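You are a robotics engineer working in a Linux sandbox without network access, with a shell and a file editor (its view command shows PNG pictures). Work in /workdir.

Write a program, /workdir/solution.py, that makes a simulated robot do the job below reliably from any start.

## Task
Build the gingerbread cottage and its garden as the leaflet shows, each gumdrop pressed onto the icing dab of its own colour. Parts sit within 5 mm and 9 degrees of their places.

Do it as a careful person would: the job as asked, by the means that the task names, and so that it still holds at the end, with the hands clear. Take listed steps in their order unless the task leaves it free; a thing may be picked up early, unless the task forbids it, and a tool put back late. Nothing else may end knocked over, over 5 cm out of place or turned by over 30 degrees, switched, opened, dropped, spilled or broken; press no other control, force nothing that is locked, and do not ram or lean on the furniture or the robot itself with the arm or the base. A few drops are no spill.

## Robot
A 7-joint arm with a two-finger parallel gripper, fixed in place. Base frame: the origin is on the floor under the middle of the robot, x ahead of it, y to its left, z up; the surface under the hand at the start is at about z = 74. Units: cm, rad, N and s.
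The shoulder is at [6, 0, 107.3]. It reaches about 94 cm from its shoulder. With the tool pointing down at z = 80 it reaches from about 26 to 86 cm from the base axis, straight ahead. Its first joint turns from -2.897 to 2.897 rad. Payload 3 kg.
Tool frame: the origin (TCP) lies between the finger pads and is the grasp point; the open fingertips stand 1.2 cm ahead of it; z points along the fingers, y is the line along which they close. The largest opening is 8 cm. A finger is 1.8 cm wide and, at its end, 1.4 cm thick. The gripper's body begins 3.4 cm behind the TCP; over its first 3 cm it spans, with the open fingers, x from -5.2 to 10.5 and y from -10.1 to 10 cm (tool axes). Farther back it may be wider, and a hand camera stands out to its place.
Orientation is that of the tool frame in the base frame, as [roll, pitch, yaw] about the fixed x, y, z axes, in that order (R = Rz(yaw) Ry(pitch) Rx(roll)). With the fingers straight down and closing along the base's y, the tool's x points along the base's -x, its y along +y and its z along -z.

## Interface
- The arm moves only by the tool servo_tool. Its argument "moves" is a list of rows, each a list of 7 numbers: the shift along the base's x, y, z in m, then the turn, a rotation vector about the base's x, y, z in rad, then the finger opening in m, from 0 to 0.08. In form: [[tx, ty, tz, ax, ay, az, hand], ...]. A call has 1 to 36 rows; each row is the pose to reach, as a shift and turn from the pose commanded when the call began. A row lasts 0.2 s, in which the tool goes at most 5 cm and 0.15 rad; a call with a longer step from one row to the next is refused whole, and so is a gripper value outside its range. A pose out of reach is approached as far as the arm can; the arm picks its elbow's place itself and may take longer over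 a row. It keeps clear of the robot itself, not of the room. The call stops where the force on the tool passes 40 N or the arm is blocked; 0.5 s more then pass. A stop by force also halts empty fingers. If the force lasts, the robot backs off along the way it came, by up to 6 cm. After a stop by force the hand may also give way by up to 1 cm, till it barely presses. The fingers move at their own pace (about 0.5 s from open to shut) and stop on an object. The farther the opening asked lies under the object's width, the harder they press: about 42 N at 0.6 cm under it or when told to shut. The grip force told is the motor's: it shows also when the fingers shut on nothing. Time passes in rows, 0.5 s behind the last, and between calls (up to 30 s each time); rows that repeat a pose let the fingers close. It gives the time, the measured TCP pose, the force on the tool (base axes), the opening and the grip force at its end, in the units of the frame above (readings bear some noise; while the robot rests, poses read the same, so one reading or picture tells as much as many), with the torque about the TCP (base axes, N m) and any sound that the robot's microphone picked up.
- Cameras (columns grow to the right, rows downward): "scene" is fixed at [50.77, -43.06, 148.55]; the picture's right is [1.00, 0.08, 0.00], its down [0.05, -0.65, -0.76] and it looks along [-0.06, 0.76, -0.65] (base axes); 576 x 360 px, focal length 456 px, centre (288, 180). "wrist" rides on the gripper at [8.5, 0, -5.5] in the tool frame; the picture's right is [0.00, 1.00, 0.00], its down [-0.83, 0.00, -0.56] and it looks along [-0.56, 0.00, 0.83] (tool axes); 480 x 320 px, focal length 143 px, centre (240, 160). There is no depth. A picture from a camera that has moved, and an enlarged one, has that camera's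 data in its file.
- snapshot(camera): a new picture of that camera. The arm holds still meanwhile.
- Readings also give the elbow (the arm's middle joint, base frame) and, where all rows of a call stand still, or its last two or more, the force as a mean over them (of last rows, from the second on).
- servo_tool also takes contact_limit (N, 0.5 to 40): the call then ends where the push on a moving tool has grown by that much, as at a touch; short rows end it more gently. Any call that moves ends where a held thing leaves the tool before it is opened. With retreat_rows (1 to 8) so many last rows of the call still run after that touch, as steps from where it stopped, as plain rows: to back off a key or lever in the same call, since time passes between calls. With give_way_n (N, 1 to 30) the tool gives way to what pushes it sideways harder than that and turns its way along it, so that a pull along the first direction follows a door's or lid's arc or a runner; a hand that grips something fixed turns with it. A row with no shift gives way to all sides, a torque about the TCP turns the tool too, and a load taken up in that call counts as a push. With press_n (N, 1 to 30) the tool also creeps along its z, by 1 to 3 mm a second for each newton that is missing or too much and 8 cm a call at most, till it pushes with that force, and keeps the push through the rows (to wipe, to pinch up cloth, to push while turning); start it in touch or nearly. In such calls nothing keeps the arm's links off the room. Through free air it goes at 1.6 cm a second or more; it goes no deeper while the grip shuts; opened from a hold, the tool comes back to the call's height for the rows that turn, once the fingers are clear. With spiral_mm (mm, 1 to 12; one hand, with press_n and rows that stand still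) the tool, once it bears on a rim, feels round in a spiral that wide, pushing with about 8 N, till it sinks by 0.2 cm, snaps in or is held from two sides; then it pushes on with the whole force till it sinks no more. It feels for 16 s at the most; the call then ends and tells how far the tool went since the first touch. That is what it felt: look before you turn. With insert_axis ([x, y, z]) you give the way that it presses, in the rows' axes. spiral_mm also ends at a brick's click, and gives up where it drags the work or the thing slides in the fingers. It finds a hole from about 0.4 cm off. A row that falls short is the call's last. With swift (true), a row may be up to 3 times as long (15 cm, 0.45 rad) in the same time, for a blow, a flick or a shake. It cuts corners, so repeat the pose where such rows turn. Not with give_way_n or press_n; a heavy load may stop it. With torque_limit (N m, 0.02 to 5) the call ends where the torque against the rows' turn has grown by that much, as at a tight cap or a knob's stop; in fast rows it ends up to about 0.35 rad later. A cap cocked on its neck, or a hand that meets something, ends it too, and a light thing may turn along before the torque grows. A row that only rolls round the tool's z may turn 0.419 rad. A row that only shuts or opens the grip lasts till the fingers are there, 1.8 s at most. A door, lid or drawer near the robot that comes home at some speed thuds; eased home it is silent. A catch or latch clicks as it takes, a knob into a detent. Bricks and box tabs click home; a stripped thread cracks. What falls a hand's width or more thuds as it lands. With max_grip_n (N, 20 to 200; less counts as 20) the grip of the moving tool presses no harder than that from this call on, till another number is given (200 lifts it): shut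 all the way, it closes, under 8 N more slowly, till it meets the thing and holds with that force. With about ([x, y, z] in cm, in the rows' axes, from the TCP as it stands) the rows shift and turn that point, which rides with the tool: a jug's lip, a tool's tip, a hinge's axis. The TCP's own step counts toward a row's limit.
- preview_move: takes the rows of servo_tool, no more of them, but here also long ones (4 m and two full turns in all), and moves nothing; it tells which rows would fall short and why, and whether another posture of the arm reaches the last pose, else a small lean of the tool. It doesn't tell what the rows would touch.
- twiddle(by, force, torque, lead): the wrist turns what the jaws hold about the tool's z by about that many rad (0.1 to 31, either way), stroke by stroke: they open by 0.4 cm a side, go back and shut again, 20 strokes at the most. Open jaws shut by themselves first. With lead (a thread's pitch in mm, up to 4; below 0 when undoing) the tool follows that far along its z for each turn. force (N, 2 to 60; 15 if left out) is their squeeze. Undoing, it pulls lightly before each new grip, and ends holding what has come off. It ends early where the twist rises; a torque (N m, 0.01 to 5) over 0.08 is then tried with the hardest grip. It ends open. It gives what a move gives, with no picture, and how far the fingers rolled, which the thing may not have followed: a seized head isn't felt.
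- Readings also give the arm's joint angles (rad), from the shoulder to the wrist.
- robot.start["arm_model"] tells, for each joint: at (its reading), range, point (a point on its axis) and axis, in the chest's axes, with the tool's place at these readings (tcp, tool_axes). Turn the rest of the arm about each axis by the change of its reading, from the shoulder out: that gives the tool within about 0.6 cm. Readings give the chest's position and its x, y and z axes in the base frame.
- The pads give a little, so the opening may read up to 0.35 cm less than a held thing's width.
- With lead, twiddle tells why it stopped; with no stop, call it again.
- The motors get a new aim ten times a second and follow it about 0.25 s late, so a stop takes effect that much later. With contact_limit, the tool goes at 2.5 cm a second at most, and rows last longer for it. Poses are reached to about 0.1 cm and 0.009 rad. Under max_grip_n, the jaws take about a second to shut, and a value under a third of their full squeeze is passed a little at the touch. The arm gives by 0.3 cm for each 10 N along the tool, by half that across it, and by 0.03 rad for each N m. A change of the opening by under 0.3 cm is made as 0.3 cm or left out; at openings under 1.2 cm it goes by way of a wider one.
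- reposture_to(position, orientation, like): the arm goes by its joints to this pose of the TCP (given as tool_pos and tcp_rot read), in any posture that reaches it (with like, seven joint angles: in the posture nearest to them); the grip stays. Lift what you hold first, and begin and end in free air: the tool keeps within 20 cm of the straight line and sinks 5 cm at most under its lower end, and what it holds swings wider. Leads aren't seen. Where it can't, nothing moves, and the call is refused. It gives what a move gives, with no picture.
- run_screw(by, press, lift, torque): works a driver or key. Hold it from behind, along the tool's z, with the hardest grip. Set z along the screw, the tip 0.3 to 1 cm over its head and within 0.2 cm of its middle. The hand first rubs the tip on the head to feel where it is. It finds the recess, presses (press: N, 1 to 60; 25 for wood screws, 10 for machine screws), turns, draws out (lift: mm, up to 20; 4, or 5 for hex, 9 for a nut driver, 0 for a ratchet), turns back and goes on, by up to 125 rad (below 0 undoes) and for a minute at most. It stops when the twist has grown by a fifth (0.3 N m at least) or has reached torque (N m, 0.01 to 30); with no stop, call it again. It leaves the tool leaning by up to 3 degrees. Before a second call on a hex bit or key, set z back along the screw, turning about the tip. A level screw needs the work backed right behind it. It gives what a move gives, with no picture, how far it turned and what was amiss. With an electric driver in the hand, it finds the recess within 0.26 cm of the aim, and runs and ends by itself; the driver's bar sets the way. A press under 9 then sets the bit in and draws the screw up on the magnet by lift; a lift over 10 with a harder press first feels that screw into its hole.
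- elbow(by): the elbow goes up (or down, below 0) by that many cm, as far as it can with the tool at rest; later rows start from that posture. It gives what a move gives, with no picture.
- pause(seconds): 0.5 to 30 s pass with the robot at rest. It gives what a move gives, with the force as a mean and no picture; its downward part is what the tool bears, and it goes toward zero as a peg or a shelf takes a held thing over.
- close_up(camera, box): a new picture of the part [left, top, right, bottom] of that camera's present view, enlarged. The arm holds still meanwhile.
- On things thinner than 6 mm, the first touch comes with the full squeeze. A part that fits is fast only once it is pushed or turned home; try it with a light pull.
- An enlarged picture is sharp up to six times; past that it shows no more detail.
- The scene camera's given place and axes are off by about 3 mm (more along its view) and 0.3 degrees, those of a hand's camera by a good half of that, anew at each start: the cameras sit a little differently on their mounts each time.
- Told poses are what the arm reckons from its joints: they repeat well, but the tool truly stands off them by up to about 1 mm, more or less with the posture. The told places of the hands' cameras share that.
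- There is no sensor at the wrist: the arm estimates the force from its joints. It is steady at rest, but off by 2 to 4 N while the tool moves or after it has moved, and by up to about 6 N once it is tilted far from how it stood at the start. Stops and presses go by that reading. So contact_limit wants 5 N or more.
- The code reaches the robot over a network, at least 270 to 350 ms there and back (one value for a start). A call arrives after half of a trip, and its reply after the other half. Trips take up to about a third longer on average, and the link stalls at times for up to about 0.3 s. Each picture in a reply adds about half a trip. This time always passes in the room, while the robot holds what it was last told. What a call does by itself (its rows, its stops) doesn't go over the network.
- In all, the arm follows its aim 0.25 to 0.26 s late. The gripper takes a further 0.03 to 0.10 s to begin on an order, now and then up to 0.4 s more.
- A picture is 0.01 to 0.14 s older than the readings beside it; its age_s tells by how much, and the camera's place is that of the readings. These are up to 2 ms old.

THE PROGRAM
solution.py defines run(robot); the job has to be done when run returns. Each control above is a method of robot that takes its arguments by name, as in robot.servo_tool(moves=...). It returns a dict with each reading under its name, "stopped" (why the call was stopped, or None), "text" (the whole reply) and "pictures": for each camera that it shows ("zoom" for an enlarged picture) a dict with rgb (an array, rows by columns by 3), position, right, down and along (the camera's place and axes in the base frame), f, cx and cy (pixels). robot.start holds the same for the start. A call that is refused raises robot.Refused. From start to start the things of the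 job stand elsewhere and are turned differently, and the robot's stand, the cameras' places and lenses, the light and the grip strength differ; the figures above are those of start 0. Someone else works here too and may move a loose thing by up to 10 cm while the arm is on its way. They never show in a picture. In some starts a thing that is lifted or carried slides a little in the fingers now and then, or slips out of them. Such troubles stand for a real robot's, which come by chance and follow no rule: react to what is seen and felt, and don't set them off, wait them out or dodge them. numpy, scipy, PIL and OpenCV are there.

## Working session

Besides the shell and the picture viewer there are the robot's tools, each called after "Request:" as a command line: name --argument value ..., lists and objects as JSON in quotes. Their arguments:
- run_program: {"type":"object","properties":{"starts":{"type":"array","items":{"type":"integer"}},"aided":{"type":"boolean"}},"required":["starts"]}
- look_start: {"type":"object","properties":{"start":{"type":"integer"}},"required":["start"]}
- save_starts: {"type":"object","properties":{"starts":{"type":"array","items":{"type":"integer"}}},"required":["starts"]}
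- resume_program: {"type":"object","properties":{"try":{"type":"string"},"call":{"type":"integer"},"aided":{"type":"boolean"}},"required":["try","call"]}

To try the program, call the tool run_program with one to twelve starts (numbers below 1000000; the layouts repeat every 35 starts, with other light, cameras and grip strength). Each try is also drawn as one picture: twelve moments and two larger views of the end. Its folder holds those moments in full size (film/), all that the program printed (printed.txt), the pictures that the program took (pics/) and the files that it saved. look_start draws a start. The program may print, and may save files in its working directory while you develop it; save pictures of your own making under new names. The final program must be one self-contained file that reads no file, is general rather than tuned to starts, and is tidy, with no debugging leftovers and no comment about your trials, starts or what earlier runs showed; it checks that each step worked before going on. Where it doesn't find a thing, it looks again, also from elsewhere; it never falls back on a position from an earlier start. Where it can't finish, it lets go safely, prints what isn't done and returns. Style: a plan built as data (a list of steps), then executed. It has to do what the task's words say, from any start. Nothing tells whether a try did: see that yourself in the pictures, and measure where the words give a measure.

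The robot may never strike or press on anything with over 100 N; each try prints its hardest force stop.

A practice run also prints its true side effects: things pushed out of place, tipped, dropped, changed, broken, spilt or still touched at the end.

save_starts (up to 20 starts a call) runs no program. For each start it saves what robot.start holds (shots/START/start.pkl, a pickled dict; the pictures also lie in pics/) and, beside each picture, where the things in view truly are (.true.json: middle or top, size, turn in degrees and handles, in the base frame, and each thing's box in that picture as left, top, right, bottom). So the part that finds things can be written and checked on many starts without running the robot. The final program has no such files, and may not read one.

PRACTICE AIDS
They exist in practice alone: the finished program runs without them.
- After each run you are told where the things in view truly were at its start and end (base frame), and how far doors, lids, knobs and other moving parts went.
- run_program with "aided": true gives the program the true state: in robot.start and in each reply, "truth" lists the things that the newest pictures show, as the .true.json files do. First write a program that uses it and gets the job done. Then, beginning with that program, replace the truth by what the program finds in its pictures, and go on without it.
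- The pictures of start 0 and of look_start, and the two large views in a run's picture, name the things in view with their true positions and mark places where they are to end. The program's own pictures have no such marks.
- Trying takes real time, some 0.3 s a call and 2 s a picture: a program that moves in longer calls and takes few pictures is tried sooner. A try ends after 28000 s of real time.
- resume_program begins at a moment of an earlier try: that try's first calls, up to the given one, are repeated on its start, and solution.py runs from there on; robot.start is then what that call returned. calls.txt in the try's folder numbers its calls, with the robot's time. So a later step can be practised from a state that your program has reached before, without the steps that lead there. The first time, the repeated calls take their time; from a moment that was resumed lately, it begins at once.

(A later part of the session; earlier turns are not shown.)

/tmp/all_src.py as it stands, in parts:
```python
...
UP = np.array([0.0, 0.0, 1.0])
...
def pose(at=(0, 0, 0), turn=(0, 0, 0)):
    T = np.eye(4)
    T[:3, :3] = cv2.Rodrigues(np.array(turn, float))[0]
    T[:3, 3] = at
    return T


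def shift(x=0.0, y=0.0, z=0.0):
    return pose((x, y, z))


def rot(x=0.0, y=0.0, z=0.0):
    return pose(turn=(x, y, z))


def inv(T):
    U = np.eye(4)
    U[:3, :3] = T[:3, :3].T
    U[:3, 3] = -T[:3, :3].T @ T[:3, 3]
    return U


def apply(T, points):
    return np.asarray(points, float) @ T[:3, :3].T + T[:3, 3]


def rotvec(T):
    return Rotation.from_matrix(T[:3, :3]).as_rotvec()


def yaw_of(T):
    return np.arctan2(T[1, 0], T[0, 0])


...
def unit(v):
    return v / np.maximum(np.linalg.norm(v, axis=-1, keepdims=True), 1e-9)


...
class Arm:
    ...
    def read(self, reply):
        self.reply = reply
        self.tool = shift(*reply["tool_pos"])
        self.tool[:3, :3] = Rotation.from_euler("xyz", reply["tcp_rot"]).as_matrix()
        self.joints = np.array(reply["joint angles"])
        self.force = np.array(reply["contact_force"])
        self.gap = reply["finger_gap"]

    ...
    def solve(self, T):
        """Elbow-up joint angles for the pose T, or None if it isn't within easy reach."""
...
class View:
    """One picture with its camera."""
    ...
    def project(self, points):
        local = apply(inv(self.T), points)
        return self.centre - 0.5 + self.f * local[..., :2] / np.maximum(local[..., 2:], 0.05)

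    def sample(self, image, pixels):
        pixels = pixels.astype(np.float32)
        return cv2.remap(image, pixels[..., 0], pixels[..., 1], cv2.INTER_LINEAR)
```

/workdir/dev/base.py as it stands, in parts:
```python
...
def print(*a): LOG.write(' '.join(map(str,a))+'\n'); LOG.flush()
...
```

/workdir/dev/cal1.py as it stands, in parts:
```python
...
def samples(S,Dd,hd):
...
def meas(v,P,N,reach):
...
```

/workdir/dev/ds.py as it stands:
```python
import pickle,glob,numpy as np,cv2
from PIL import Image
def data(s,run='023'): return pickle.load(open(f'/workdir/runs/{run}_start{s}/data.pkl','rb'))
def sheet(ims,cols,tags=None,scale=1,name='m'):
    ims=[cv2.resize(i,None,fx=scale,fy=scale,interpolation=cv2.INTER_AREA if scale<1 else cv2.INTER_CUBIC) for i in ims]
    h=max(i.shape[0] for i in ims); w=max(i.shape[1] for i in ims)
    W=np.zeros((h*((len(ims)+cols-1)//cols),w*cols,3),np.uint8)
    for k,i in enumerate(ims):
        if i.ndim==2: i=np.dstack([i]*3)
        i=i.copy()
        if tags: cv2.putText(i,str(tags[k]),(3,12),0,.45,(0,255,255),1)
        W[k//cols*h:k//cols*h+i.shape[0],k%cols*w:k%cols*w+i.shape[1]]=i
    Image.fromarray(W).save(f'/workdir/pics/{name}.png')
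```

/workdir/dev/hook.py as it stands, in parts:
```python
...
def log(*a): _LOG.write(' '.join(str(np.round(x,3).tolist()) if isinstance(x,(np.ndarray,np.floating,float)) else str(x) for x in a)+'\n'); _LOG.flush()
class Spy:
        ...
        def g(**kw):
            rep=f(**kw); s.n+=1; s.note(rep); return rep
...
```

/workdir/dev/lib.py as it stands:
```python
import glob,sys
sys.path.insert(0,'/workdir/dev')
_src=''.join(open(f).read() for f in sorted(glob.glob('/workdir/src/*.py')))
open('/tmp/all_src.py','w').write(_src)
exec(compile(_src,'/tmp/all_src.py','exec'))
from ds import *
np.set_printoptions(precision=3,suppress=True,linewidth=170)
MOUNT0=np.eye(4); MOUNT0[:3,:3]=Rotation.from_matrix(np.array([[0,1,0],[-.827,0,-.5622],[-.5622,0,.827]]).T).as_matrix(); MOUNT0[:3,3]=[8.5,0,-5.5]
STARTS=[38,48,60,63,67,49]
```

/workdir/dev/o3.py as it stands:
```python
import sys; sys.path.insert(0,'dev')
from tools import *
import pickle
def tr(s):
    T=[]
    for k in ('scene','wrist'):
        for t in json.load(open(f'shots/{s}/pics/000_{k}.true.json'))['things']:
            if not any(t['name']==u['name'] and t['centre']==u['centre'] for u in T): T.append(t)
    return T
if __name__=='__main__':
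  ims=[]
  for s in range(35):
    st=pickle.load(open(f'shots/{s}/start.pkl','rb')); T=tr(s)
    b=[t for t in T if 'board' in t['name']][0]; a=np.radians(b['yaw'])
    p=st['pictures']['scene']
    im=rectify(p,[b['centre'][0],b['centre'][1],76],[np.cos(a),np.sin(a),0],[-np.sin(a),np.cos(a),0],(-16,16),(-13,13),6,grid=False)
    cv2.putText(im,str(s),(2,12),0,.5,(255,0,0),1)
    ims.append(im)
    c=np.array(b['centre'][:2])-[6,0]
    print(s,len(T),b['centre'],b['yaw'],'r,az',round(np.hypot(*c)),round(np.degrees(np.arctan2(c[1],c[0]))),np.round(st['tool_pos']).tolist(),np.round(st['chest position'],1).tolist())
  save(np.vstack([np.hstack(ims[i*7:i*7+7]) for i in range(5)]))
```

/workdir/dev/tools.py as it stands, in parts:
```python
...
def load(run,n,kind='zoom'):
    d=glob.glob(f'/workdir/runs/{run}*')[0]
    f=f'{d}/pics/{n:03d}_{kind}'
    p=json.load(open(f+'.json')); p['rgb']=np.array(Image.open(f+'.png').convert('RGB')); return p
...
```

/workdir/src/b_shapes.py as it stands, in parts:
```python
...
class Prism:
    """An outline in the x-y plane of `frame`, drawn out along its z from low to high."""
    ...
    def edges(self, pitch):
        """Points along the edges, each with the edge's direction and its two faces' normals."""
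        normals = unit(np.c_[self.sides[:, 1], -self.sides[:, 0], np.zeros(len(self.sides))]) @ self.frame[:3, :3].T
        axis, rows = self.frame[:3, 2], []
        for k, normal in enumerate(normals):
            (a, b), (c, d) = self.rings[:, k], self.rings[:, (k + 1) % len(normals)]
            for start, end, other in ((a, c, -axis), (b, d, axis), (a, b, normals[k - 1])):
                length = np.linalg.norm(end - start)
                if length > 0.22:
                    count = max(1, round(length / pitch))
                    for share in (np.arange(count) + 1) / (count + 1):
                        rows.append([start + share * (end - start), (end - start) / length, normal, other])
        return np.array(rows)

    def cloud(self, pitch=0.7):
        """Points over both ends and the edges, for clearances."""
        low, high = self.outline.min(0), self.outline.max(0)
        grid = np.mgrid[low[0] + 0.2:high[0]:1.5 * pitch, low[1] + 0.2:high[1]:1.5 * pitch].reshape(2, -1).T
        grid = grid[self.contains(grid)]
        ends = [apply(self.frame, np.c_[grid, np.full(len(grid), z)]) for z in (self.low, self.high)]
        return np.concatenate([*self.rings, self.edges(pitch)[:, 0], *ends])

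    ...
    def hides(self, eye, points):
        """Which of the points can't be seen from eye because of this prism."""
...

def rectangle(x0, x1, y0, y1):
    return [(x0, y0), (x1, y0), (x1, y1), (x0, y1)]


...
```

```bash
cd /workdir/dev; cat > cal3.py <<'E'
exec(open('cal1.py').read().split("data_=[]")[0])
S0=np.array([[-8.7,3.5,.33,6.46],[-.3,3.5,.33,6.46],[-6.1,-3.4,.33,1.26],[9,5.5,1.46,.33],[-10,-9.5,3.06,.33],[1.2,-9.5,3.06,.33]])
D0=np.array([[2.5,-5.2,1.235],[7,-3,1.235],[7.5,-8,1.235],[11.6,-5.2,1.235]])
P,N,I=samples(S0,D0,.02)
D,B=data(38,'024')
for hd in (0,np.pi/2):
  x=np.zeros(6); R=[]
  for d in D:
    if d['hd']!=hd: continue
    v=View(d['pic'])
    for reach in (7,3,1.5):
        Bm=B@pose(x[:3],x[3:]/20); q,n,ok=meas(v,apply(Bm,P),N@Bm[:3,:3].T,reach)
        f=lambda x:np.r_[(((v.project(apply(B@pose(x[:3],x[3:]/20),P))-q)*n).sum(1))[ok]/.3,x[3:]/.3]
        x=least_squares(f,x,loss='cauchy').x
    C=B@inv(B@pose(x[:3],x[3:]/20))@v.T   # true camera if board is at B
    ft=inv(MOUNT0)@shift(z=8)
    row=[]
    for X in (d['aim']@shift(z=8),d['tool']@shift(z=8),v.told@ft):
        row+=[(C@ft)[:3,3]-X[:3,3]]
    row+=[(v.told@inv(MOUNT0))[:3,3]-d['aim'][:3,3], rotvec(C@inv(d['aim']@MOUNT0))*1000,rotvec(C@inv(v.told))*1000]
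    R.append(np.concatenate(row))
  R=np.array(R); print('true-aim | true-tool | true-toldcam | toldcam-aim | rot true-aim | rot true-toldcam'); 
  print(np.round((R-R.mean(0))[:,[0,1,2,6,7,8,9,10,11]],3)[::2]); print('micro std',R[:14].std(0)); print('hop std',R[14:].std(0))
E
python3 cal3.py
```

```text
true-aim | true-tool | true-toldcam | toldcam-aim | rot true-aim | rot true-toldcam
[[ 0.01  -0.062 -0.018  0.008 -0.016 -0.005  0.003 -0.045 -0.013]
 [ 0.034 -0.002  0.006  0.003 -0.006  0.015  0.034  0.004 -0.009]
 [ 0.005  0.045  0.018  0.003 -0.005  0.001  0.004  0.049  0.017]
 [-0.019  0.017  0.014  0.008  0.007 -0.002 -0.028  0.011  0.016]
 [ 0.02  -0.026 -0.046  0.011 -0.014 -0.008  0.009 -0.011 -0.038]
 [-0.047  0.032  0.004 -0.016  0.007  0.01  -0.033  0.023 -0.005]
 [ 0.015  0.018  0.03   0.012 -0.007 -0.019  0.001  0.023  0.049]
 [-0.024 -0.022  0.014 -0.02   0.012 -0.009 -0.006 -0.035  0.023]
 [-0.012  0.002  0.012 -0.     0.     0.011 -0.011  0.002  0.001]
 [-0.004  0.007 -0.001 -0.019  0.005 -0.012  0.013  0.005  0.011]
 [-0.01  -0.017 -0.035 -0.008  0.007 -0.016 -0.002 -0.023 -0.019]
 [-0.011  0.024 -0.01  -0.02   0.009  0.02   0.009  0.016 -0.03 ]
 [ 0.02  -0.03  -0.031  0.003  0.    -0.002  0.018 -0.032 -0.029]]
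micro std [0.026 0.033 0.027 0.025 0.015 0.027 0.007 0.008 0.014 0.024 0.032 0.026 0.656 0.616 0.242 0.664 0.679 0.237]
hop std [0.019 0.024 0.025 0.009 0.01  0.014 0.011 0.007 0.013 0.02  0.022 0.026 0.661 0.699 0.275 0.652 0.755 0.313]
true-aim | true-tool | true-toldcam | toldcam-aim | rot true-aim | rot true-toldcam
[[ 0.023 -0.028  0.017  0.009 -0.001 -0.018  0.014 -0.03   0.036]
 [-0.046  0.005 -0.026  0.011  0.001 -0.026 -0.056  0.006 -0.   ]
 [-0.004 -0.057  0.001 -0.001  0.008  0.004 -0.003 -0.063 -0.002]
 [ 0.036 -0.003  0.016  0.015  0.013  0.012  0.019 -0.016  0.005]
 [-0.002  0.023  0.037 -0.003 -0.018 -0.02   0.001  0.04   0.056]
 [-0.007 -0.002 -0.019  0.018  0.006 -0.01  -0.024 -0.006 -0.009]
 [-0.006  0.018 -0.044  0.016 -0.003 -0.01  -0.022  0.023 -0.033]
 [ 0.026 -0.003 -0.013  0.007 -0.016  0.019  0.019  0.012 -0.033]
 [-0.007 -0.008 -0.053  0.005 -0.006  0.006 -0.009 -0.002 -0.059]
 [-0.016  0.003  0.004 -0.012 -0.004  0.017 -0.004  0.008 -0.013]
 [ 0.008 -0.    -0.004 -0.002 -0.002  0.019  0.009  0.003 -0.023]
 [ 0.012 -0.019 -0.039  0.013  0.016 -0.007  0.001 -0.036 -0.031]
 [-0.018  0.009  0.001 -0.009  0.005  0.    -0.007  0.003  0.   ]]
micro std [0.02  0.034 0.029 0.007 0.008 0.01  0.009 0.008 0.013 0.021 0.036 0.029 0.422 0.488 0.258 0.458 0.567 0.313]
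hop std [0.017 0.017 0.018 0.005 0.01  0.014 0.009 0.008 0.011 0.018 0.019 0.015 0.632 0.499 0.282 0.611 0.58  0.294]
```

```bash
cd /workdir/dev; cat > col1.py <<'E'
from lib import *
import collections
C=collections.defaultdict(list)
for s in STARTS:
    D,T=data(s)
    b=[t for t in T if 'board' in t['name']][0]; B=shift(*b['centre'][:2],76)@rot(z=np.radians(b['yaw']))
    W=[]
    for d in D:
        if d['tag'] in('calib','survey'):
            v=View(d['pic']); uv=v.project(apply(B,[[x,y,0] for x in (-11,-4,4) for y in (1,5,9)])); ok=((uv>5)&(uv<[475,280])).all(1)
            if ok.any(): W.append(np.median(v.sample(v.rgb,uv[None][:,ok])[0],0))
    print(s,np.round(W).astype(int).tolist()); white=np.median(W,0)
    for d in D:
        v=View(d['pic']); g=v.rgb/white
        def add(k,P):
            uv=v.project(np.array(P,float)); ok=((uv>5)&(uv<[475,300])).all(1)
            if ok.any(): C[k]+=list(v.sample(g.astype(np.float32),uv[None][:,ok])[0])
        if d['tag'].startswith(('over','hover')):
            nm=d['tag'].split(' ',1)[1]
            t=min([t for t in T if t['name']==nm],key=lambda t:np.linalg.norm(v.project(np.array(t['centre']))-[240,160]))
            F=shift(*t['centre'])@rot(z=np.radians(t['yaw'])); k=nm.replace('gingerbread ','')
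            if 'roof' in nm:
                add('roof',apply(F,[[x,y,-.4] for x in (-2.55,2.55) for y in range(-5,6)])); add('pink',apply(F,[[0,y,1] for y in (-4,0,4)]))
                add('table',apply(F,[[x,y,-1] for x in (-5.5,5.5) for y in (-3,3)]))
            elif 'wafer' in nm: add(k,apply(F,[[x,y,.5] for x in (-.3,0,.3) for y in np.arange(-5,5,.7)]))
            elif 'gum' in nm: add(k,apply(F,[[x,y,.5] for x in (-.55,0,.55) for y in (-.55,0,.55)])); add('table',apply(F,[[x,y,-1] for x in (-2.5,2.5) for y in (-3,3)]))
            else:
                add(k.split()[-1] if 'tree' not in k else 'tree',apply(F,[[x,0,0] for x in (-.9,-.5,.5,.9)]))
                add('rack',apply(F,[[x,y,76-t['centre'][2]] for x in (-2,2) for y in (-1,1)]))
        if d['tag']=='calib':
            for k,(x,y) in zip(('dabR','dabY','dabG','dabP'),((2.5,-5.2),(7,-3),(7.5,-8),(11.6,-5.2))): add(k,apply(B,[[x,y,0]]))
            add('board',apply(B,[[x,y,0] for x in (-11,-4,4) for y in (1,5,9)]))
for k,c in C.items():
    c=np.maximum(np.array(c),.01); a=np.log(c[:,0]/c[:,1]); b=np.log(c[:,2]/c[:,1]); m=c.max(1)
    print(k.ljust(15),len(c),'logR/G',np.round(np.percentile(a,[5,50,95]),2),'logB/G',np.round(np.percentile(b,[5,50,95]),2),'max',np.round(np.percentile(m,[5,50,95]),2))
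E
python3 col1.py
```

```text
38 [[216, 208, 193], [217, 208, 193], [224, 215, 199], [212, 202, 188], [206, 197, 184], [193, 184, 172], [203, 194, 181]]
48 [[196, 189, 184], [188, 182, 177], [195, 190, 184], [190, 184, 178], [203, 197, 191], [180, 176, 169], [203, 197, 190]]
60 [[186, 193, 195], [175, 180, 181], [186, 191, 191], [188, 194, 195], [168, 174, 174], [176, 182, 183]]
63 [[215, 212, 204], [219, 216, 209], [213, 209, 203], [225, 222, 216], [206, 203, 196], [199, 196, 190], [221, 217, 209]]
67 [[203, 213, 211], [212, 220, 218], [209, 217, 216], [192, 200, 200], [192, 201, 201], [188, 198, 196]]
49 [[198, 195, 190], [208, 205, 199], [188, 185, 180], [210, 205, 199], [197, 194, 189], [201, 198, 192]]
dabR            21 logR/G [1.1  1.2  1.31] logB/G [0.03 0.08 0.1 ] max [0.76 0.82 0.93]
dabY            21 logR/G [0.16 0.17 0.18] logB/G [-1.59 -1.29 -1.19] max [0.88 0.97 1.08]
dabG            21 logR/G [-0.91 -0.77 -0.71] logB/G [-0.74 -0.63 -0.58] max [0.61 0.67 0.76]
dabP            19 logR/G [0.48 0.54 0.63] logB/G [0.67 0.72 0.85] max [0.61 0.66 0.75]
board           185 logR/G [-0.01 -0.    0.01] logB/G [-0.01  0.    0.01] max [0.91 0.98 1.06]
wall            48 logR/G [0.48 0.5  0.52] logB/G [-0.56 -0.51 -0.46] max [0.51 0.61 0.71]
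rack            152 logR/G [-0.19 -0.11  0.02] logB/G [-0.06  0.05  0.11] max [0.08 0.16 0.31]
gable           48 logR/G [0.48 0.51 0.54] logB/G [-0.58 -0.51 -0.45] max [0.47 0.56 0.64]
tree            36 logR/G [-0.61 -0.56 -0.51] logB/G [-0.56 -0.52 -0.48] max [0.38 0.44 0.5 ]
door            20 logR/G [1.   1.16 1.29] logB/G [-0.19 -0.07 -0.02] max [0.58 0.69 0.84]
roof            262 logR/G [0.45 0.49 0.52] logB/G [-0.53 -0.47 -0.38] max [0.53 0.62 0.72]
pink            36 logR/G [0.44 0.47 0.48] logB/G [0.18 0.21 0.22] max [0.87 0.98 1.04]
table           130 logR/G [-0.21  0.08  0.1 ] logB/G [-0.39 -0.35  0.15] max [0.68 0.85 0.99]
wafer roll      270 logR/G [0.19 0.22 0.29] logB/G [-0.61 -0.48 -0.37] max [0.65 0.93 1.04]
red gumdrop     54 logR/G [0.65 1.26 1.37] logB/G [-0.29  0.05  0.1 ] max [0.62 0.83 0.98]
yellow gumdrop  54 logR/G [0.16 0.18 0.2 ] logB/G [-1.62 -1.37 -1.05] max [0.66 0.97 1.09]
green gumdrop   54 logR/G [-0.93 -0.81 -0.65] logB/G [-0.8  -0.7  -0.59] max [0.49 0.63 0.74]
purple gumdrop  27 logR/G [0.33 0.57 0.64] logB/G [0.21 0.74 0.84] max [0.51 0.67 0.81]
```

```bash
cd /workdir/dev; cat > t1.py <<'E'
from lib import *
from o3 import tr
import os; os.chdir('/workdir')
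for s in range(35):
    print(s,[(t['name'][:3],t['tilt'],t['foot_top_z'][0]) for t in tr(s) if t['tilt'] or (('gum' in t['name'] or 'waf' in t['name']) and t['foot_top_z'][0] not in (74,74.5))],end='')
D,T=data(38)
g=lambda tag,k=0:[d for d in D if d['tag'].startswith(tag)][k]['pic']['rgb']
sheet([g('wide',0),g('wide',1),g('wide',2),g('rack gable'),g('rack red'),g('hover red'),g('over wafer'),g('over green'),g('over yellow')],3,scale=1)
E
python3 t1.py
```

```text
0 []1 []2 [('yel', 28, 73.9)]3 []4 []5 []6 []7 []8 []9 [('waf', 3, 74.0)]10 []11 []12 []13 [('waf', 3, 74.0)]14 []15 [('yel', 26, 73.9)]16 [('waf', 9, 74.4)]17 []18 []19 []20 [('red', 17, 73.9)]21 [('red', 18, 74.0)]22 [('gre', 17, 73.9)]23 []24 []25 []26 []27 [('waf', 9, 74.4)]28 []29 [('yel', 20, 73.9)]30 []31 []32 []33 []34 [('yel', 16, 73.9)]
```

View /workdir/pics/m.png

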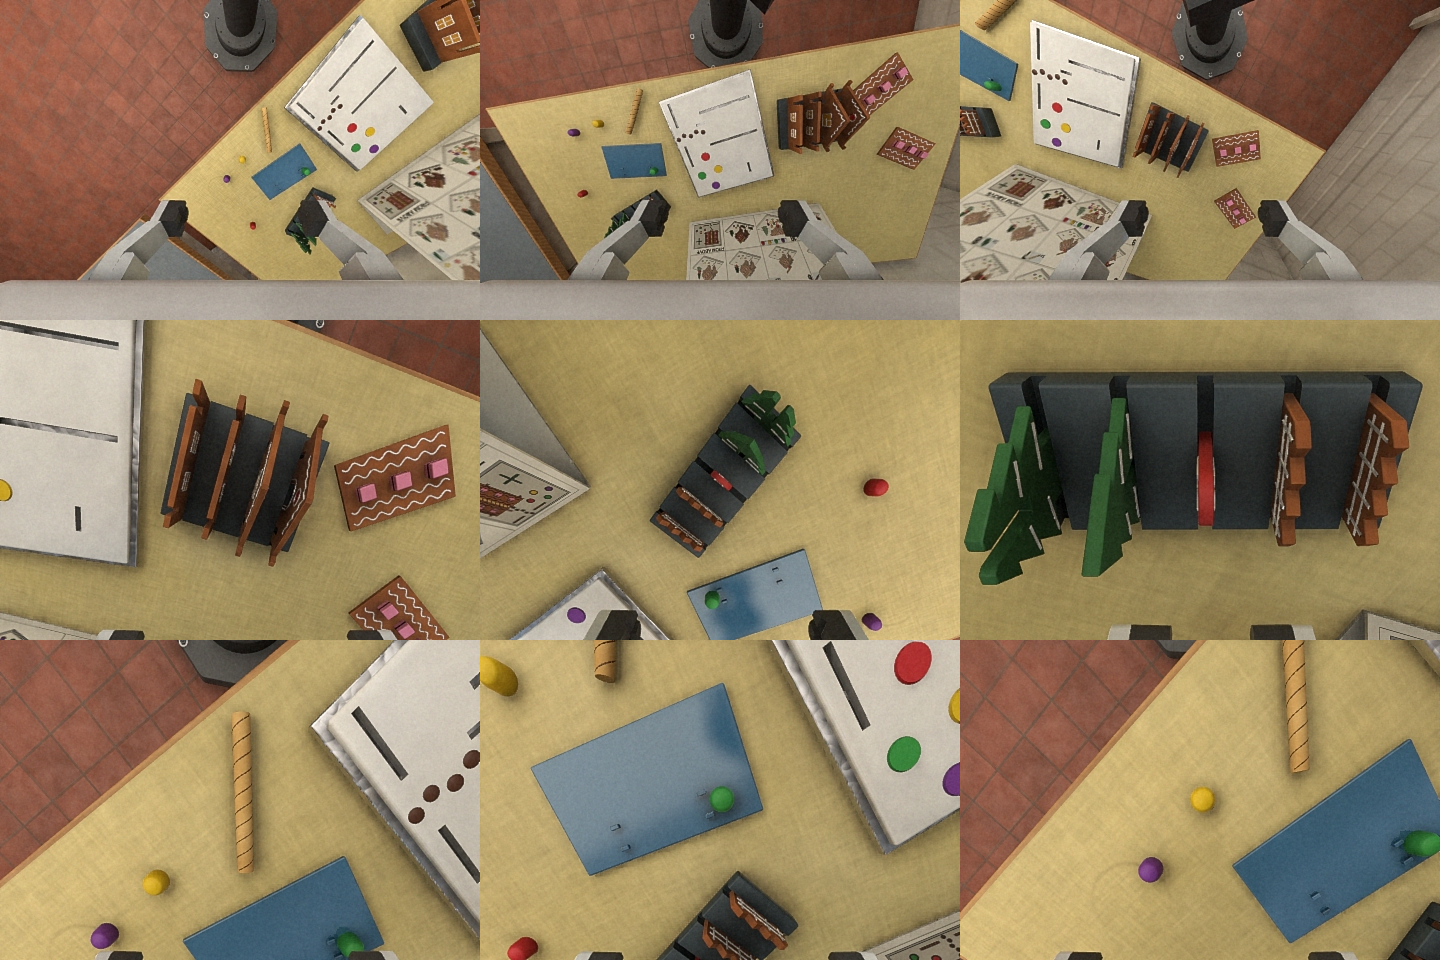

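```bash
cd /workdir; python3 - <<'E'
s=open('src/b_shapes.py').read()
a=s.index("def rectangle(")
s=s[:a]+'''class Shape:
    """Prisms, the first one lowest, and marks: points on edges that show in a picture."""

    def __init__(self, prisms, marks=None, pitch=0.3):
        self.prisms = prisms
        marks = marks or [(prism.colour, prism.edges(pitch)) for prism in prisms]
        self.marks = np.concatenate([rows for _, rows in marks])
        self.colours = np.concatenate([[colour] * len(rows) for colour, rows in marks])
        self.cloud = np.concatenate([prism.cloud() for prism in prisms])
        self.low, self.high = self.cloud.min(0), self.cloud.max(0)
        self.middle = (self.low + self.high) / 2

    def placed(self, T):
        return [prism.placed(T) for prism in self.prisms]


def rectangle(x0, x1, y0, y1):
    return [(x0, y0), (x1, y0), (x1, y1), (x0, y1)]


def block(colour, x0, x1, y0, y1, z0, z1):
    return Prism(colour, rectangle(x0, x1, y0, y1), z0, z1)


def circle(radius, x=0.0, y=0.0, count=16):
    angles = np.arange(count) * 2 * np.pi / count
    return np.c_[x + radius * np.cos(angles), y + radius * np.sin(angles)]


def plate(colour, half):
    """An upright biscuit, given by the right half of its outline, with its foot's middle at the origin."""
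    outline = half + [(-x, z) for x, z in half[::-1] if x]
    return Shape([Prism(colour, outline, -0.3, 0.3, rot(x=np.pi / 2))], pitch=0.2)


def notch(x, mouth, floor):
    lip = mouth + np.sign(floor - mouth) * 0.28
    return [(x - 0.53, mouth), (x - 0.34, lip), (x - 0.34, floor), (x + 0.34, floor), (x + 0.34, lip), (x + 0.53, mouth)]


def gumdrop(colour):
    """A stack of discs; its marks lie on the smooth skin, with normals a little to either side."""
    profile = np.array([(1.0, 0), (1.0, 0.3), (0.96, 0.7), (0.9, 1.1), (0.8, 1.4), (0.62, 1.66), (0.35, 1.84), (0, 1.9)])
    discs = [Prism(colour, circle(r1), z0, z1) for (_, z0), (r1, z1) in zip(profile[:-2], profile[1:])]
    rows = []
    for k, (radius, z) in enumerate(profile[:-1]):
        below = np.array([0, -1.0]) if k == 0 else unit((profile[k] - profile[k - 1])[::-1] * [1, -1])
        above = unit((profile[k + 1] - profile[k])[::-1] * [1, -1])
        for angle in np.arange(32) * np.pi / 16:
            turn, side = rot(z=angle)[:3, :3], np.pi / 32
            rows.append(np.array([[radius, 0, z], [0, 1, 0], [below[0], 0, below[1]], [above[0], 0, above[1]]]) @ turn.T)
            middle, along = (profile[k] + profile[k + 1]) / 2, unit(profile[k + 1] - profile[k])
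            rows.append(np.array([[middle[0], 0, middle[1]], [along[0], 0, along[1]],
                                  [above[0], -side, above[1]], [above[0], side, above[1]]]) @ turn.T)
    return Shape(discs, [(colour, np.array(rows))])


def rim(prism, outward):
    """Marks round a flat patch on the board; its colour lies inside (outward = 1) or outside (-1)."""
    rows = prism.edges(0.4)
    rows = rows[rows[:, 3, 2] > 0.5]
    rows[:, 2] = 0.01 * outward * rows[:, 2] - UP
    return rows


def board():
    """The cake board, with the middle of its iced top at the origin."""
    slots = [block("dark", x - a, x + a, y - b, y + b, -0.01, 0) for x, y, a, b in SLOTS]
    dabs = [Prism(colour, circle(1.25, x, y, 20), 0, 0.02) for colour, (x, y) in DABS.items()]
    marks = [("white", rim(slot, -1)) for slot in slots] + [(dab.colour, rim(dab, 1)) for dab in dabs]
    return Shape([block("white", -14, 14, -11.5, 11.5, -2, -0.01)] + slots + dabs, marks)


SLOTS = [(-8.7, 3.5, 0.33, 6.46), (-0.3, 3.5, 0.33, 6.46), (-6.1, -3.4, 0.33, 1.26),
         (9.0, 5.5, 1.46, 0.33), (-10.0, -9.5, 3.06, 0.33), (1.2, -9.5, 3.06, 0.33)]
DABS = {"red": (2.5, -5.2), "yellow": (7.0, -3.0), "green": (7.5, -8.0), "purple": (11.6, -5.2)}
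GABLE = notch(4.2, 0, 3.1) + [(5.8, 0), (5.8, 2.8), (6.67, 3.35), (7.78, 4.62), (7.22, 5.1), (6.56, 4.48), (0.2, 9.8)]
BOUGHS = [(1.4, 1.2), (3.2, 1.2), (1.8, 3.4), (2.6, 3.4), (1.35, 5.4), (1.9, 5.4)]
SHAPES = {
    "board": board(),
    "wall": plate("biscuit", [(6.4, 0), (6.4, 6.9)] + notch(4.8, 6.9, 3.9)[::-1]),
    "window gable": plate("biscuit", GABLE),
    "doorway gable": plate("biscuit", [(0, 4.3), (0.92, 3.92), (1.3, 3.0), (1.3, 0)] + GABLE),
    "door": plate("red", [(1.2, 0), (1.2, 3.9), (1.11, 4.36), (0.85, 4.75), (0.46, 5.01), (0, 5.1)]),
    "forked tree": plate("fir", [(1.4, 0)] + [(x, z + 1) for x, z in BOUGHS] + [(0.95, 8)] + notch(0, 8, 4.4)[:2:-1]),
    "pointed tree": plate("fir", notch(0, 0, 3.6)[3:] + [(1.4, 0)] + BOUGHS + [(0, 8.6)]),
    "fence": plate("biscuit", [(3, 0), (3, 3.4), (2.25, 4.2), (1.5, 3.4), (0.75, 4.2), (0, 3.4)]),
    "roof": Shape([block("biscuit", -4.15, 4.15, -6.4, 6.4, 0, 0.6)]
                  + [block("pink", -0.83, 0.83, y - 0.83, y + 0.83, 0.6, 2.0) for y in (-4, 0, 4)]),
    "wafer": Shape([Prism("wafer", circle(0.7), -6, 6, shift(z=0.7) @ rot(x=np.pi / 2))]),
    "big rack": Shape([block("dark", -6.0, 6.0, -7.6, 7.6, 0, 2.4)]),
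    "small rack": Shape([block("dark", -3.6, 3.6, -9.0, 9.0, 0, 2.0)]),
    **{colour + " gumdrop": gumdrop(colour) for colour in DABS},
}


def hand_boxes(gap):
    """The hand as boxes (x0, x1, y0, y1, z0, z1) in the tool's frame: fingers first."""
    finger = [(0.9, 0, 1.4, -0.7, 1.2), (1.0, 0.7, 1.8, -1.3, -0.7), (1.0, 1.0, 2.2, -1.9, -1.3), (1.1, 1.1, 2.6, -3.4, -1.9)]
    boxes = [(-x, x, *sorted((side * (gap / 2 + a), side * (gap / 2 + b))), z0, z1)
             for x, a, b, z0, z1 in finger for side in (-1, 1)]
    return np.array(boxes + [(-2.0, 2.0, -10.1, 10.1, -6.0, -3.4), (-3.0, 3.0, -10.3, 10.3, -11, -6.0),
                             (-5.3, -2.0, -2.5, 2.5, -7.0, -3.4), (6.8, 10.7, -1.6, 1.6, -9.5, -4.6),
                             (2.0, 7.0, -1.0, 1.0, -9.5, -6.5), (-6.0, 6.0, -6.0, 6.0, -28, -10.5)])
'''
open('src/b_shapes.py','w').write(s)
E
cat > src/c_view.py <<'E'


# ------------------------------------------------------------------ pictures

# log(red / green), log(blue / green), their spread, least and most brightness, all against the board's white
COLOURS = {
    "table": (0.07, -0.34, 0.06, 0.3, 2), "tray": (-0.42, 0.24, 0.2, 0.2, 2), "white": (0, 0, 0.06, 0.55, 2),
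    "paper": (0.02, -0.09, 0.06, 0.45, 2), "dark": (-0.09, 0.05, 0.14, 0, 0.38), "biscuit": (0.48, -0.47, 0.11, 0.12, 2),
    "pink": (0.45, 0.19, 0.11, 0.3, 2), "wafer": (0.24, -0.5, 0.06, 0.3, 2), "fir": (-0.5, -0.48, 0.15, 0.08, 2),
    "red": (1.1, 0.0, 0.25, 0.2, 2), "yellow": (0.18, -1.25, 0.25, 0.3, 2), "green": (-0.75, -0.64, 0.2, 0.2, 2),
    "purple": (0.53, 0.68, 0.2, 0.15, 2),
}
MOUNT = shift(8.5, 0, -5.5) @ rot(y=-0.597) @ rot(z=np.pi / 2)


def strangeness(rgb, colour):
    """How many spreads the white-balanced pixels lie from the colour."""
    red, blue, spread, least, most = COLOURS[colour]
    logs = np.log(rgb + 0.01)
    bright = rgb.max(-1)
    hue = np.hypot(logs[..., 0] - logs[..., 1] - red, (logs[..., 2] - logs[..., 1] - blue) / 1.3) / spread
    return np.hypot(hue, np.maximum(np.maximum(least - bright, bright - most), 0) / 0.06)


def likeness(rgb, colour):
    return 1 / (1 + (strangeness(rgb, colour) / 1.7) ** 4)


class View:
    """One picture of the wrist camera, white-balanced, with the camera's corrected pose."""

    def __init__(self, picture, white, amend, gap):
        self.told = shift(*picture["position"])
        axes = np.array([picture[key] for key in ("right", "down", "along")]).T
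        self.told[:3, :3] = Rotation.from_matrix(axes).as_matrix()
        self.f, self.centre = picture["f"], np.array([picture["cx"], picture["cy"]]) - 0.5
        self.rgb = (np.asarray(picture["rgb"]) / white).astype(np.float32)
        self.T = self.told @ amend
        self.tool = self.told @ inv(MOUNT)
        boxes = hand_boxes(gap)[:9] + [-0.15, 0.15, -0.05, 0.05, -0.1, 0.15]
        self.hand = [block("white", *box).placed(self.tool) for box in boxes]

    @property
    def eye(self):
        return self.T[:3, 3]

    def project(self, points):
        local = apply(inv(self.T), points)
        return self.centre + self.f * local[..., :2] / np.maximum(local[..., 2:], 0.05)

    def sample(self, pixels):
        pixels = pixels.astype(np.float32)
        return cv2.remap(self.rgb, pixels[..., 0], pixels[..., 1], cv2.INTER_LINEAR, borderValue=(1, 0, 1))

    def shows(self, points, blockers=(), border=5):
        pixels = self.project(points)
        seen = ((pixels > border) & (pixels < np.array(self.rgb.shape[1::-1]) - border)).all(1)
        for prism in [*blockers, *self.hand]:
            seen[seen] = ~prism.hides(self.eye, points[seen])
        return seen

    def top_view(self, centre, half, scale):
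        """The level plane through centre as this picture shows it: rows along y, columns along x."""
        steps = (np.arange(2 * half + 1) - half) / scale
        return self.sample(self.project(centre + np.dstack([*np.meshgrid(steps, steps), np.zeros((len(steps),) * 2)])))


def stencil(prisms, eye, centre, half, scale):
    """Which prism, counted from 1, the top view round centre would show at each pixel."""
    labels = np.zeros((2 * half + 1,) * 2, np.uint8)
    floor = prisms[0].rings[..., 2].max()
    for label, prism in enumerate(prisms, 1):
        rings = prism.rings.copy()
        if label > 1:
            rings[..., 2] = np.maximum(rings[..., 2], floor)
        flat = eye + (rings - eye) * ((centre[2] - eye[2]) / np.minimum(rings[..., 2:] - eye[2], -1))
        low, high = np.round(((flat - centre)[..., :2] * scale + half) * 16).astype(np.int32)
        for polygon in (low, high, *np.stack([low, high, np.roll(high, -1, 0), np.roll(low, -1, 0)], 1)):
            cv2.fillPoly(labels, [polygon], label, shift=4)
    return labels


def match(view, prisms, near, radius, yaws, scale, taken):
    """The best score, and its pose, of the prisms' coloured silhouette over places round near and the yaws."""
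    corners = np.concatenate([prism.rings.reshape(-1, 3) for prism in prisms])
    centre = near + UP * prisms[0].rings[..., 2].max()
    slant = np.linalg.norm((view.eye - near)[:2]) / (view.eye[2] - near[2])
    size = 1.25 * np.linalg.norm(corners[:, :2], axis=1).max() + np.ptp(corners[:, 2]) * min(slant, 1.5) + 1.5
    half, span = int(size * scale), int(np.ceil(radius * scale))
    top = view.top_view(centre, half + span, scale)
    colours = np.array([""] + [prism.colour for prism in prisms])
    maps = {colour: likeness(top, colour) for colour in set(colours[1:])}
    ground = np.maximum(likeness(top, "table"), likeness(top, "tray")) - maps[colours[1]]
    steps = (np.arange(2 * span + 1) - span) / scale
    places = near[:2] + np.dstack(np.meshgrid(steps, steps))
    barred = np.zeros(places.shape[:2], bool)
    for spot, room in taken:
        barred |= np.linalg.norm(places - spot[:2], axis=2) < room
    best = (-1.0, shift(*near))
    for yaw in yaws:
        labels = stencil([prism.placed(shift(*near) @ rot(z=yaw)) for prism in prisms], view.eye, centre, half, scale)
        away = cv2.distanceTransform((labels == 0).astype(np.uint8), cv2.DIST_L2, 3)
        layers = [(maps[colour], colours[labels] == colour) for colour in maps]
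        layers.append((ground, (away > 0) & (away <= max(0.7 * scale, 2))))
        layers = [(image, mask.astype(np.float32)) for image, mask in layers if mask.any()]
        weights = [mask.sum() ** 0.3 for _, mask in layers]
        scores = sum(cv2.matchTemplate(image, mask * (weight / mask.sum()), cv2.TM_CCORR)
                     for (image, mask), weight in zip(layers, weights)) / sum(weights)
        scores[barred] = -1
        where = np.unravel_index(scores.argmax(), scores.shape)
        if scores[where] > best[0]:
            best = (float(scores[where]), shift(*places[where], near[2]) @ rot(z=yaw))
    return best


def search(view, prisms, near, radius, period, scale, taken=()):
    """Looks for a thing that stands within radius of near and repeats itself after a turn by period."""
    yaws = np.arange(0, period + 1e-6, 0.14)
    score, T = match(view, prisms, near, radius, yaws, scale, taken)
    if np.linalg.norm(T[:3, 3] - near) > 3:
        score, T = match(view, prisms, T[:3, 3], 4, yaws, scale, taken)
    fine = yaw_of(T) + np.arange(-3, 4) * 0.035 if period else [0.0]
    return match(view, prisms, T[:3, 3], 1.2, fine, 2 * scale, taken)


def trace(view, shape, T, reach, blockers):
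    """For the marks in view: their points, their normals in the picture and up to three edges found along those."""
    points, along, first, second = (shape.marks @ T[:3, :3].T).transpose(1, 0, 2)
    points = points + T[:3, 3]
    sight = unit(view.eye - points)
    facing = np.sort([(first * sight).sum(1), (second * sight).sum(1)], 0)
    outline = facing[0] <= 0
    crease = (facing[0] > 0.2) & ((first * second).sum(1) < 0.6)
    keep = (facing[1] > 0) & (outline | crease) & (np.abs((along * sight).sum(1)) < 0.995)
    outward = unit(first + second)
    keep[keep] = view.shows((points + 0.06 * outward + 0.05 * sight)[keep], [*shape.placed(T), *blockers])
    if not keep.any():
        return None
    points, along, outward, outline, colours = (a[keep] for a in (points, along, outward, outline, shape.colours))
    pixels = view.project(points)
    tangent = unit(view.project(points + 0.01 * along) - pixels)
    normal = tangent[:, ::-1] * [1, -1]
    normal *= np.sign(((view.project(points + 0.01 * outward) - pixels) * normal).sum(1))[:, None]
    zoom = view.f / apply(inv(view.T), points)[:, 2]
    limit = np.clip(reach * zoom, 2.0, 45)
    steps = np.arange(-np.ceil(limit.max()) - 4, np.ceil(limit.max()) + 4.1, 0.5)
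    lines = pixels[:, None] + steps[:, None] * normal[:, None]
    profile = sum(view.sample(lines + side * tangent[:, None]) for side in (-1.2, 0, 1.2)) / 3
    smooth = ndimage.gaussian_filter1d(profile, 1.5, axis=1)
    slope = np.linalg.norm(ndimage.gaussian_filter1d(profile, 1.8, axis=1, order=1), axis=2)
    strange = np.zeros_like(slope)
    for colour in set(colours):
        strange[colours == colour] = strangeness(smooth[colours == colour], colour)
    light = smooth.mean(2)
    inside, outside = np.roll(strange, 5, 1), np.roll(strange, -5, 1)
    drop = np.where((colours == "white")[:, None], (np.roll(light, 4, 1) - np.roll(light, -4, 1)) * 25, outside - inside)
    suits = np.where(outline[:, None], np.clip(drop / 2, 0, 1), 0.5 * (outside < 2.2)) * (inside < 2.6)
    peak = (slope > np.roll(slope, 1, 1)) & (slope >= np.roll(slope, -1, 1)) & (np.abs(steps) <= limit[:, None])
    merit = peak * suits * np.clip(slope / 0.03 - 0.2, 0, 1) ** 0.5 * (1 + np.minimum(slope, 0.1) * 5) / 1.5
    rows, picks = np.arange(len(points))[:, None], np.clip(np.argsort(-merit, 1)[:, :3], 1, len(steps) - 2)
    a, b, c = (slope[rows, picks + k] for k in (-1, 0, 1))
    offsets = steps[picks] + 0.5 * np.clip(0.5 * (a - c) / (a - 2 * b + c - 1e-9), -1, 1)
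    return dict(points=shape.marks[keep, 0], normal=normal, zoom=zoom, outline=outline, merit=merit[rows, picks],
                found=(pixels * normal).sum(1)[:, None] + offsets)


def misfit(view, sighting, T, tolerance):
    """Each mark's distance from the likeliest edge, in units of its noise, and the weight that it earns."""
    gaps = (view.project(apply(T, sighting["points"])) * sighting["normal"]).sum(1)[:, None] - sighting["found"]
    noise = np.hypot(0.35, 0.015 * sighting["zoom"])[:, None]
    weights = sighting["merit"] / (1 + (gaps / np.hypot(1.5 * noise, tolerance * sighting["zoom"][:, None])) ** 2) ** 2
    rows, picks = np.arange(len(gaps)), weights.argmax(1)
    return (gaps / noise)[rows, picks], weights[rows, picks]


def adjust(views, shape, place, slack, reach, blockers=()):
    """Fits numbers, expected within slack of zero, so that the shape's edges meet those in the pictures.

    place(numbers, view) gives the shape's pose for a view. Returns the numbers and the share of its outline found.
    """
    slack = np.array(slack, float)
    numbers, share = np.zeros(len(slack)), 0.0
    for scope in (reach, reach / 2, min(reach / 4, 0.1)):
        sightings = [(view, trace(view, shape, place(numbers, view), scope, blockers)) for view in views]
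        sightings = [(view, sighting) for view, sighting in sightings if sighting]
        if not sightings:
            return numbers, 0.0
        for tolerance in scope * np.array([0.8, 0.5, 0.3, 0.15, 0.1]):
            normal, pull = np.eye(len(slack)), -numbers / slack
            for view, sighting in sightings:
                T = place(numbers, view)
                gaps, weights = misfit(view, sighting, T, tolerance)
                base = view.project(apply(T, sighting["points"]))
                moved = [view.project(apply(place(numbers + 1e-3 * row, view), sighting["points"])) for row in np.diag(slack)]
                slopes = ((np.array(moved) - base) * sighting["normal"]).sum(2).T * 1e3
                slopes /= np.hypot(0.35, 0.015 * sighting["zoom"])[:, None]
                weights = weights * min(1, 40 / len(gaps)) / (1 + (tolerance / 0.06) ** 2)
                normal += slopes.T @ (slopes * weights[:, None])
                pull -= slopes.T @ (gaps * weights)
            numbers = numbers + slack * np.linalg.solve(normal, pull)
    hits = []
    for view, sighting in sightings:
        gaps, weights = misfit(view, sighting, place(numbers, view), 0.03)
        hits += list(((np.abs(gaps) < 3.5) & (weights > 0.01))[sighting["outline"]])
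    return numbers, sum(hits) / max(len(hits), 12)


def fit(views, shape, T, slack, reach, blockers=()):
    """The shape's pose near T; slack is how far it may be shifted along and turned about its own axes."""
    numbers, share = adjust(views, shape, lambda x, view: T @ pose(x[:3], x[3:]), slack, reach, blockers)
    return T @ pose(numbers[:3], numbers[3:]), share
E
cat >> dev/lib.py <<'E'
WHITE={38:[212,203,188],48:[195,189,184],60:[181,186,187],63:[215,212,204],67:[198,206,205],49:[200,197,191]}
def V(d,s,amend=np.eye(4)): return View(d['pic'],np.array(WHITE[s],float),amend,d['gap'])
def overlay(v,items,k=2):
    im=cv2.resize(np.clip(v.rgb*200,0,255).astype(np.uint8),None,fx=k,fy=k,interpolation=cv2.INTER_CUBIC)
    for shape,T,*bl in items:
        sg=trace(v,shape,T,.1,bl[0] if bl else ())
        if not sg: continue
        g,w=misfit(v,sg,T,.03); uv=(v.project(apply(T,sg['points']))+.5)*k-.5
        for p,gg,ww,o in zip(uv,g,w,sg['outline']):
            cv2.circle(im,(int(round(p[0]*4)),int(round(p[1]*4))),4,((0,255,0) if o else (0,255,255)) if abs(gg)<3.5 and ww>.01 else (255,0,255) if o else (0,0,255),-1,shift=2)
    return im
def tpose(t,name=None):
    z=t['foot_top_z'][0] if 'board' not in t['name'] else 76
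    return shift(*t['centre'][:2],z)@rot(z=np.radians(t['yaw']))
NAMES={'gingerbread side wall':'wall','window gable':'window gable','doorway gable':'doorway gable','gingerbread fence':'fence','red gingerbread door':'door','pointed tree half':'pointed tree','forked tree half':'forked tree','gingerbread roof panel':'roof','wafer roll':'wafer','iced cake board':'board'}
def nm(t): return NAMES.get(t['name'],t['name'])
E
cd dev; cat > t2.py <<'E'
from lib import *
import time
print(np.abs(MOUNT-MOUNT0).max())
for s in STARTS:
    D,T=data(s); B=tpose([t for t in T if 'board' in t['name']][0])
    v=V([d for d in D if d['tag']=='wide'][1],s); t0=time.time()
    sc,F=search(v,SHAPES['board'].prisms,B[:3,3]+[9,-7,0],25,2*np.pi,1.6); t1=time.time()
    F2,sh=fit([v],SHAPES['board'],F,[1,1,.1,.003,.003,.05],1.0); t2=time.time()
    views=[V(d,s) for d in D if d['tag']=='calib']
    def place(x,view): return view.T@inv(view.told@pose(x[4:7],x[7:]))@F2@pose(x[:3],[0,0,x[3]])
    x,sh2=adjust(views,SHAPES['board'],place,[.5,.5,.2,.02,.2,.2,.2,.004,.004,.004],.6)
    print(s,round(sc,2),(inv(B)@F)[:2,3],round(sh,2),(inv(B)@F2)[:3,3],round(sh2,2),(inv(B)@F2@pose(x[:3]))[:3,3],x[4:7],x[7:]*1000,np.round([t1-t0,t2-t1,time.time()-t2],1))
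E
python3 t2.py
```

```text
Traceback (most recent call last):
  File "/workdir/dev/t2.py", line 1, in <module>
    from lib import *
  File "/workdir/dev/lib.py", line 5, in <module>
    exec(compile(_src,'/tmp/all_src.py','exec'))
    ~~~~^^^^^^^^^^^^^^^^^^^^^^^^^^^^^^^^^^^^^^^^
  File "/tmp/all_src.py", line 350, in <module>
    **{colour + " gumdrop": gumdrop(colour) for colour in DABS},
                            ~~~~~~~^^^^^^^^
  File "/tmp/all_src.py", line 312, in gumdrop
    return Shape(discs, [(colour, np.array(rows))])
  File "/tmp/all_src.py", line 266, in __init__
    self.cloud = np.concatenate([prism.cloud() for prism in prisms])
                                 ~~~~~~~~~~~^^
  File "/tmp/all_src.py", line 236, in cloud
    return np.concatenate([*self.rings, self.edges(pitch)[:, 0], *ends])
                                        ~~~~~~~~~~~~~~~~~^^^^^^
IndexError: too many indices for array: array is 1-dimensional, but 2 were indexed
```

```bash
cd /workdir; sed -i 's/        return np.array(rows)$/        return np.reshape(rows, (-1, 4, 3))/' src/b_shapes.py; cd dev; python3 t2.py
```

```text
3.640296008156074e-05
38 0.63 [-0.138 -0.023] 0.99 [-0.01   0.042  0.084] 0.99 [-0.103 -0.133  0.123] [-0.248  0.008  0.072] [-0.085  0.746 -1.842] [0.4 0.  0.1]
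48 0.61 [-0.028  0.137] 1.0 [-0.142 -0.172 -0.018] 1.0 [-0.017 -0.089 -0.015] [ 0.11  -0.03  -0.061] [ 0.842  1.186 -0.089] [0.4 0.  0.1]
60 0.73 [ 0.03  -0.136] 0.99 [-0.022  0.058  0.01 ] 1.0 [0.135 0.059 0.136] [-0.03   0.018 -0.087] [-0.475 -3.879  0.9  ] [0.4 0.  0.1]
63 0.7 [ 0.329 -0.219] 1.0 [ 0.095 -0.126  0.011] 0.99 [ 0.029 -0.029  0.102] [-0.077  0.125 -0.051] [-0.059  0.749  0.275] [0.4 0.  0.1]
67 0.71 [ 0.062 -0.125] 0.99 [-0.041  0.096 -0.01 ] 1.0 [-0.023  0.12   0.105] [ 0.062 -0.019 -0.095] [-1.54  -2.    -0.167] [0.4 0.  0.1]
49 0.71 [ 0.042 -0.133] 1.0 [ 0.11   0.03  -0.029] 1.0 [ 0.09  -0.031 -0.025] [ 0.123 -0.178 -0.036] [-2.143 -3.314  0.273] [0.4 0.  0.1]
```

```bash
cd /workdir; sed -i 's/^MOUNT = shift(8.5, 0, -5.5)/MOUNT = shift(8.5, 0, -5.56)/' src/c_view.py; cd dev; cat > t3.py <<'E'
from lib import *
from scipy.optimize import least_squares
def tri(vs,uvs):
    A=np.zeros((3,3)); b=np.zeros(3)
    for v,uv in zip(vs,uvs):
        d=unit(v.T[:3,:3]@np.r_[(np.array(uv)-v.centre)/v.f,1]); M=np.eye(3)-np.outer(d,d); A+=M; b+=M@v.eye
    return np.linalg.solve(A,b)
def rackpose(T,big):
    L=[t for t in T if any(k in t['name'] for k in (('wall','gable') if big else ('fence','tree','red ginger')))]
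    c=np.mean([t['centre'] for t in L],0); return shift(c[0],c[1],74)@rot(z=np.radians(L[0]['yaw']))
if __name__=='__main__':
  for big in (1,0):
    for s in STARTS[:4]:
        D,T=data(s); R=rackpose(T,big)
        vs=[V(d,s) for d in D if d['tag'] in(('rack gable','survey','hover doorway gable','hover gingerbread side wall','over gingerbread roof panel') if big else ('rack red ginger','survey','hover red gingerbread door','hover forked tree half','over green gumdrop'))]
        bl=[p for t in T if nm(t) in SHAPES for p in SHAPES[nm(t)].placed(tpose(t))]
        sh=SHAPES['big rack' if big else 'small rack']; h=sh.high
        def place(x,v): return R@pose(x[:3]*[1,1,0],[0,0,x[2]/10])@np.diag([1+x[3]/h[0],1+x[4]/h[1],1+x[5]/h[2],1])
        x,q=adjust(vs,sh,place,[.3,.3,.2,1,1,1],1.2,bl); print(big,x[:3],h+x[3:],q)
  D,T=data(38); B=tpose([t for t in T if 'board' in t['name']][0])
  import pickle
  st=pickle.load(open('/workdir/shots/0/start.pkl','rb'))
  im=cv2.resize(st['pictures']['scene']['rgb'][0:200,290:450],None,fx=4,fy=4,interpolation=cv2.INTER_CUBIC)
  w=cv2.resize(st['pictures']['wrist']['rgb'],None,fx=2,fy=2,interpolation=cv2.INTER_CUBIC)
  sheet([im,w],2)
E
python3 t3.py
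```

```text
1 [-0.157  0.099  0.082] [6.456 7.966 2.162] 0.7402799377916018
1 [-0.101 -0.128 -0.03 ] [6.379 7.932 2.226] 0.5664652567975831
1 [ 0.149 -0.005 -0.064] [6.474 7.981 1.943] 0.7727272727272727
1 [0.001 0.192 0.019] [6.567 8.003 1.701] 0.8417391304347827
0 [-0.179  0.14   0.027] [3.641 8.908 2.241] 0.5340425531914894
0 [ 0.127 -0.211 -0.077] [3.686 8.925 1.921] 0.9027113237639554
0 [ 0.075 -0.082  0.048] [3.707 8.982 1.936] 0.8487084870848709
0 [0.077 0.131 0.022] [3.722 8.777 1.842] 0.9598853868194842
```

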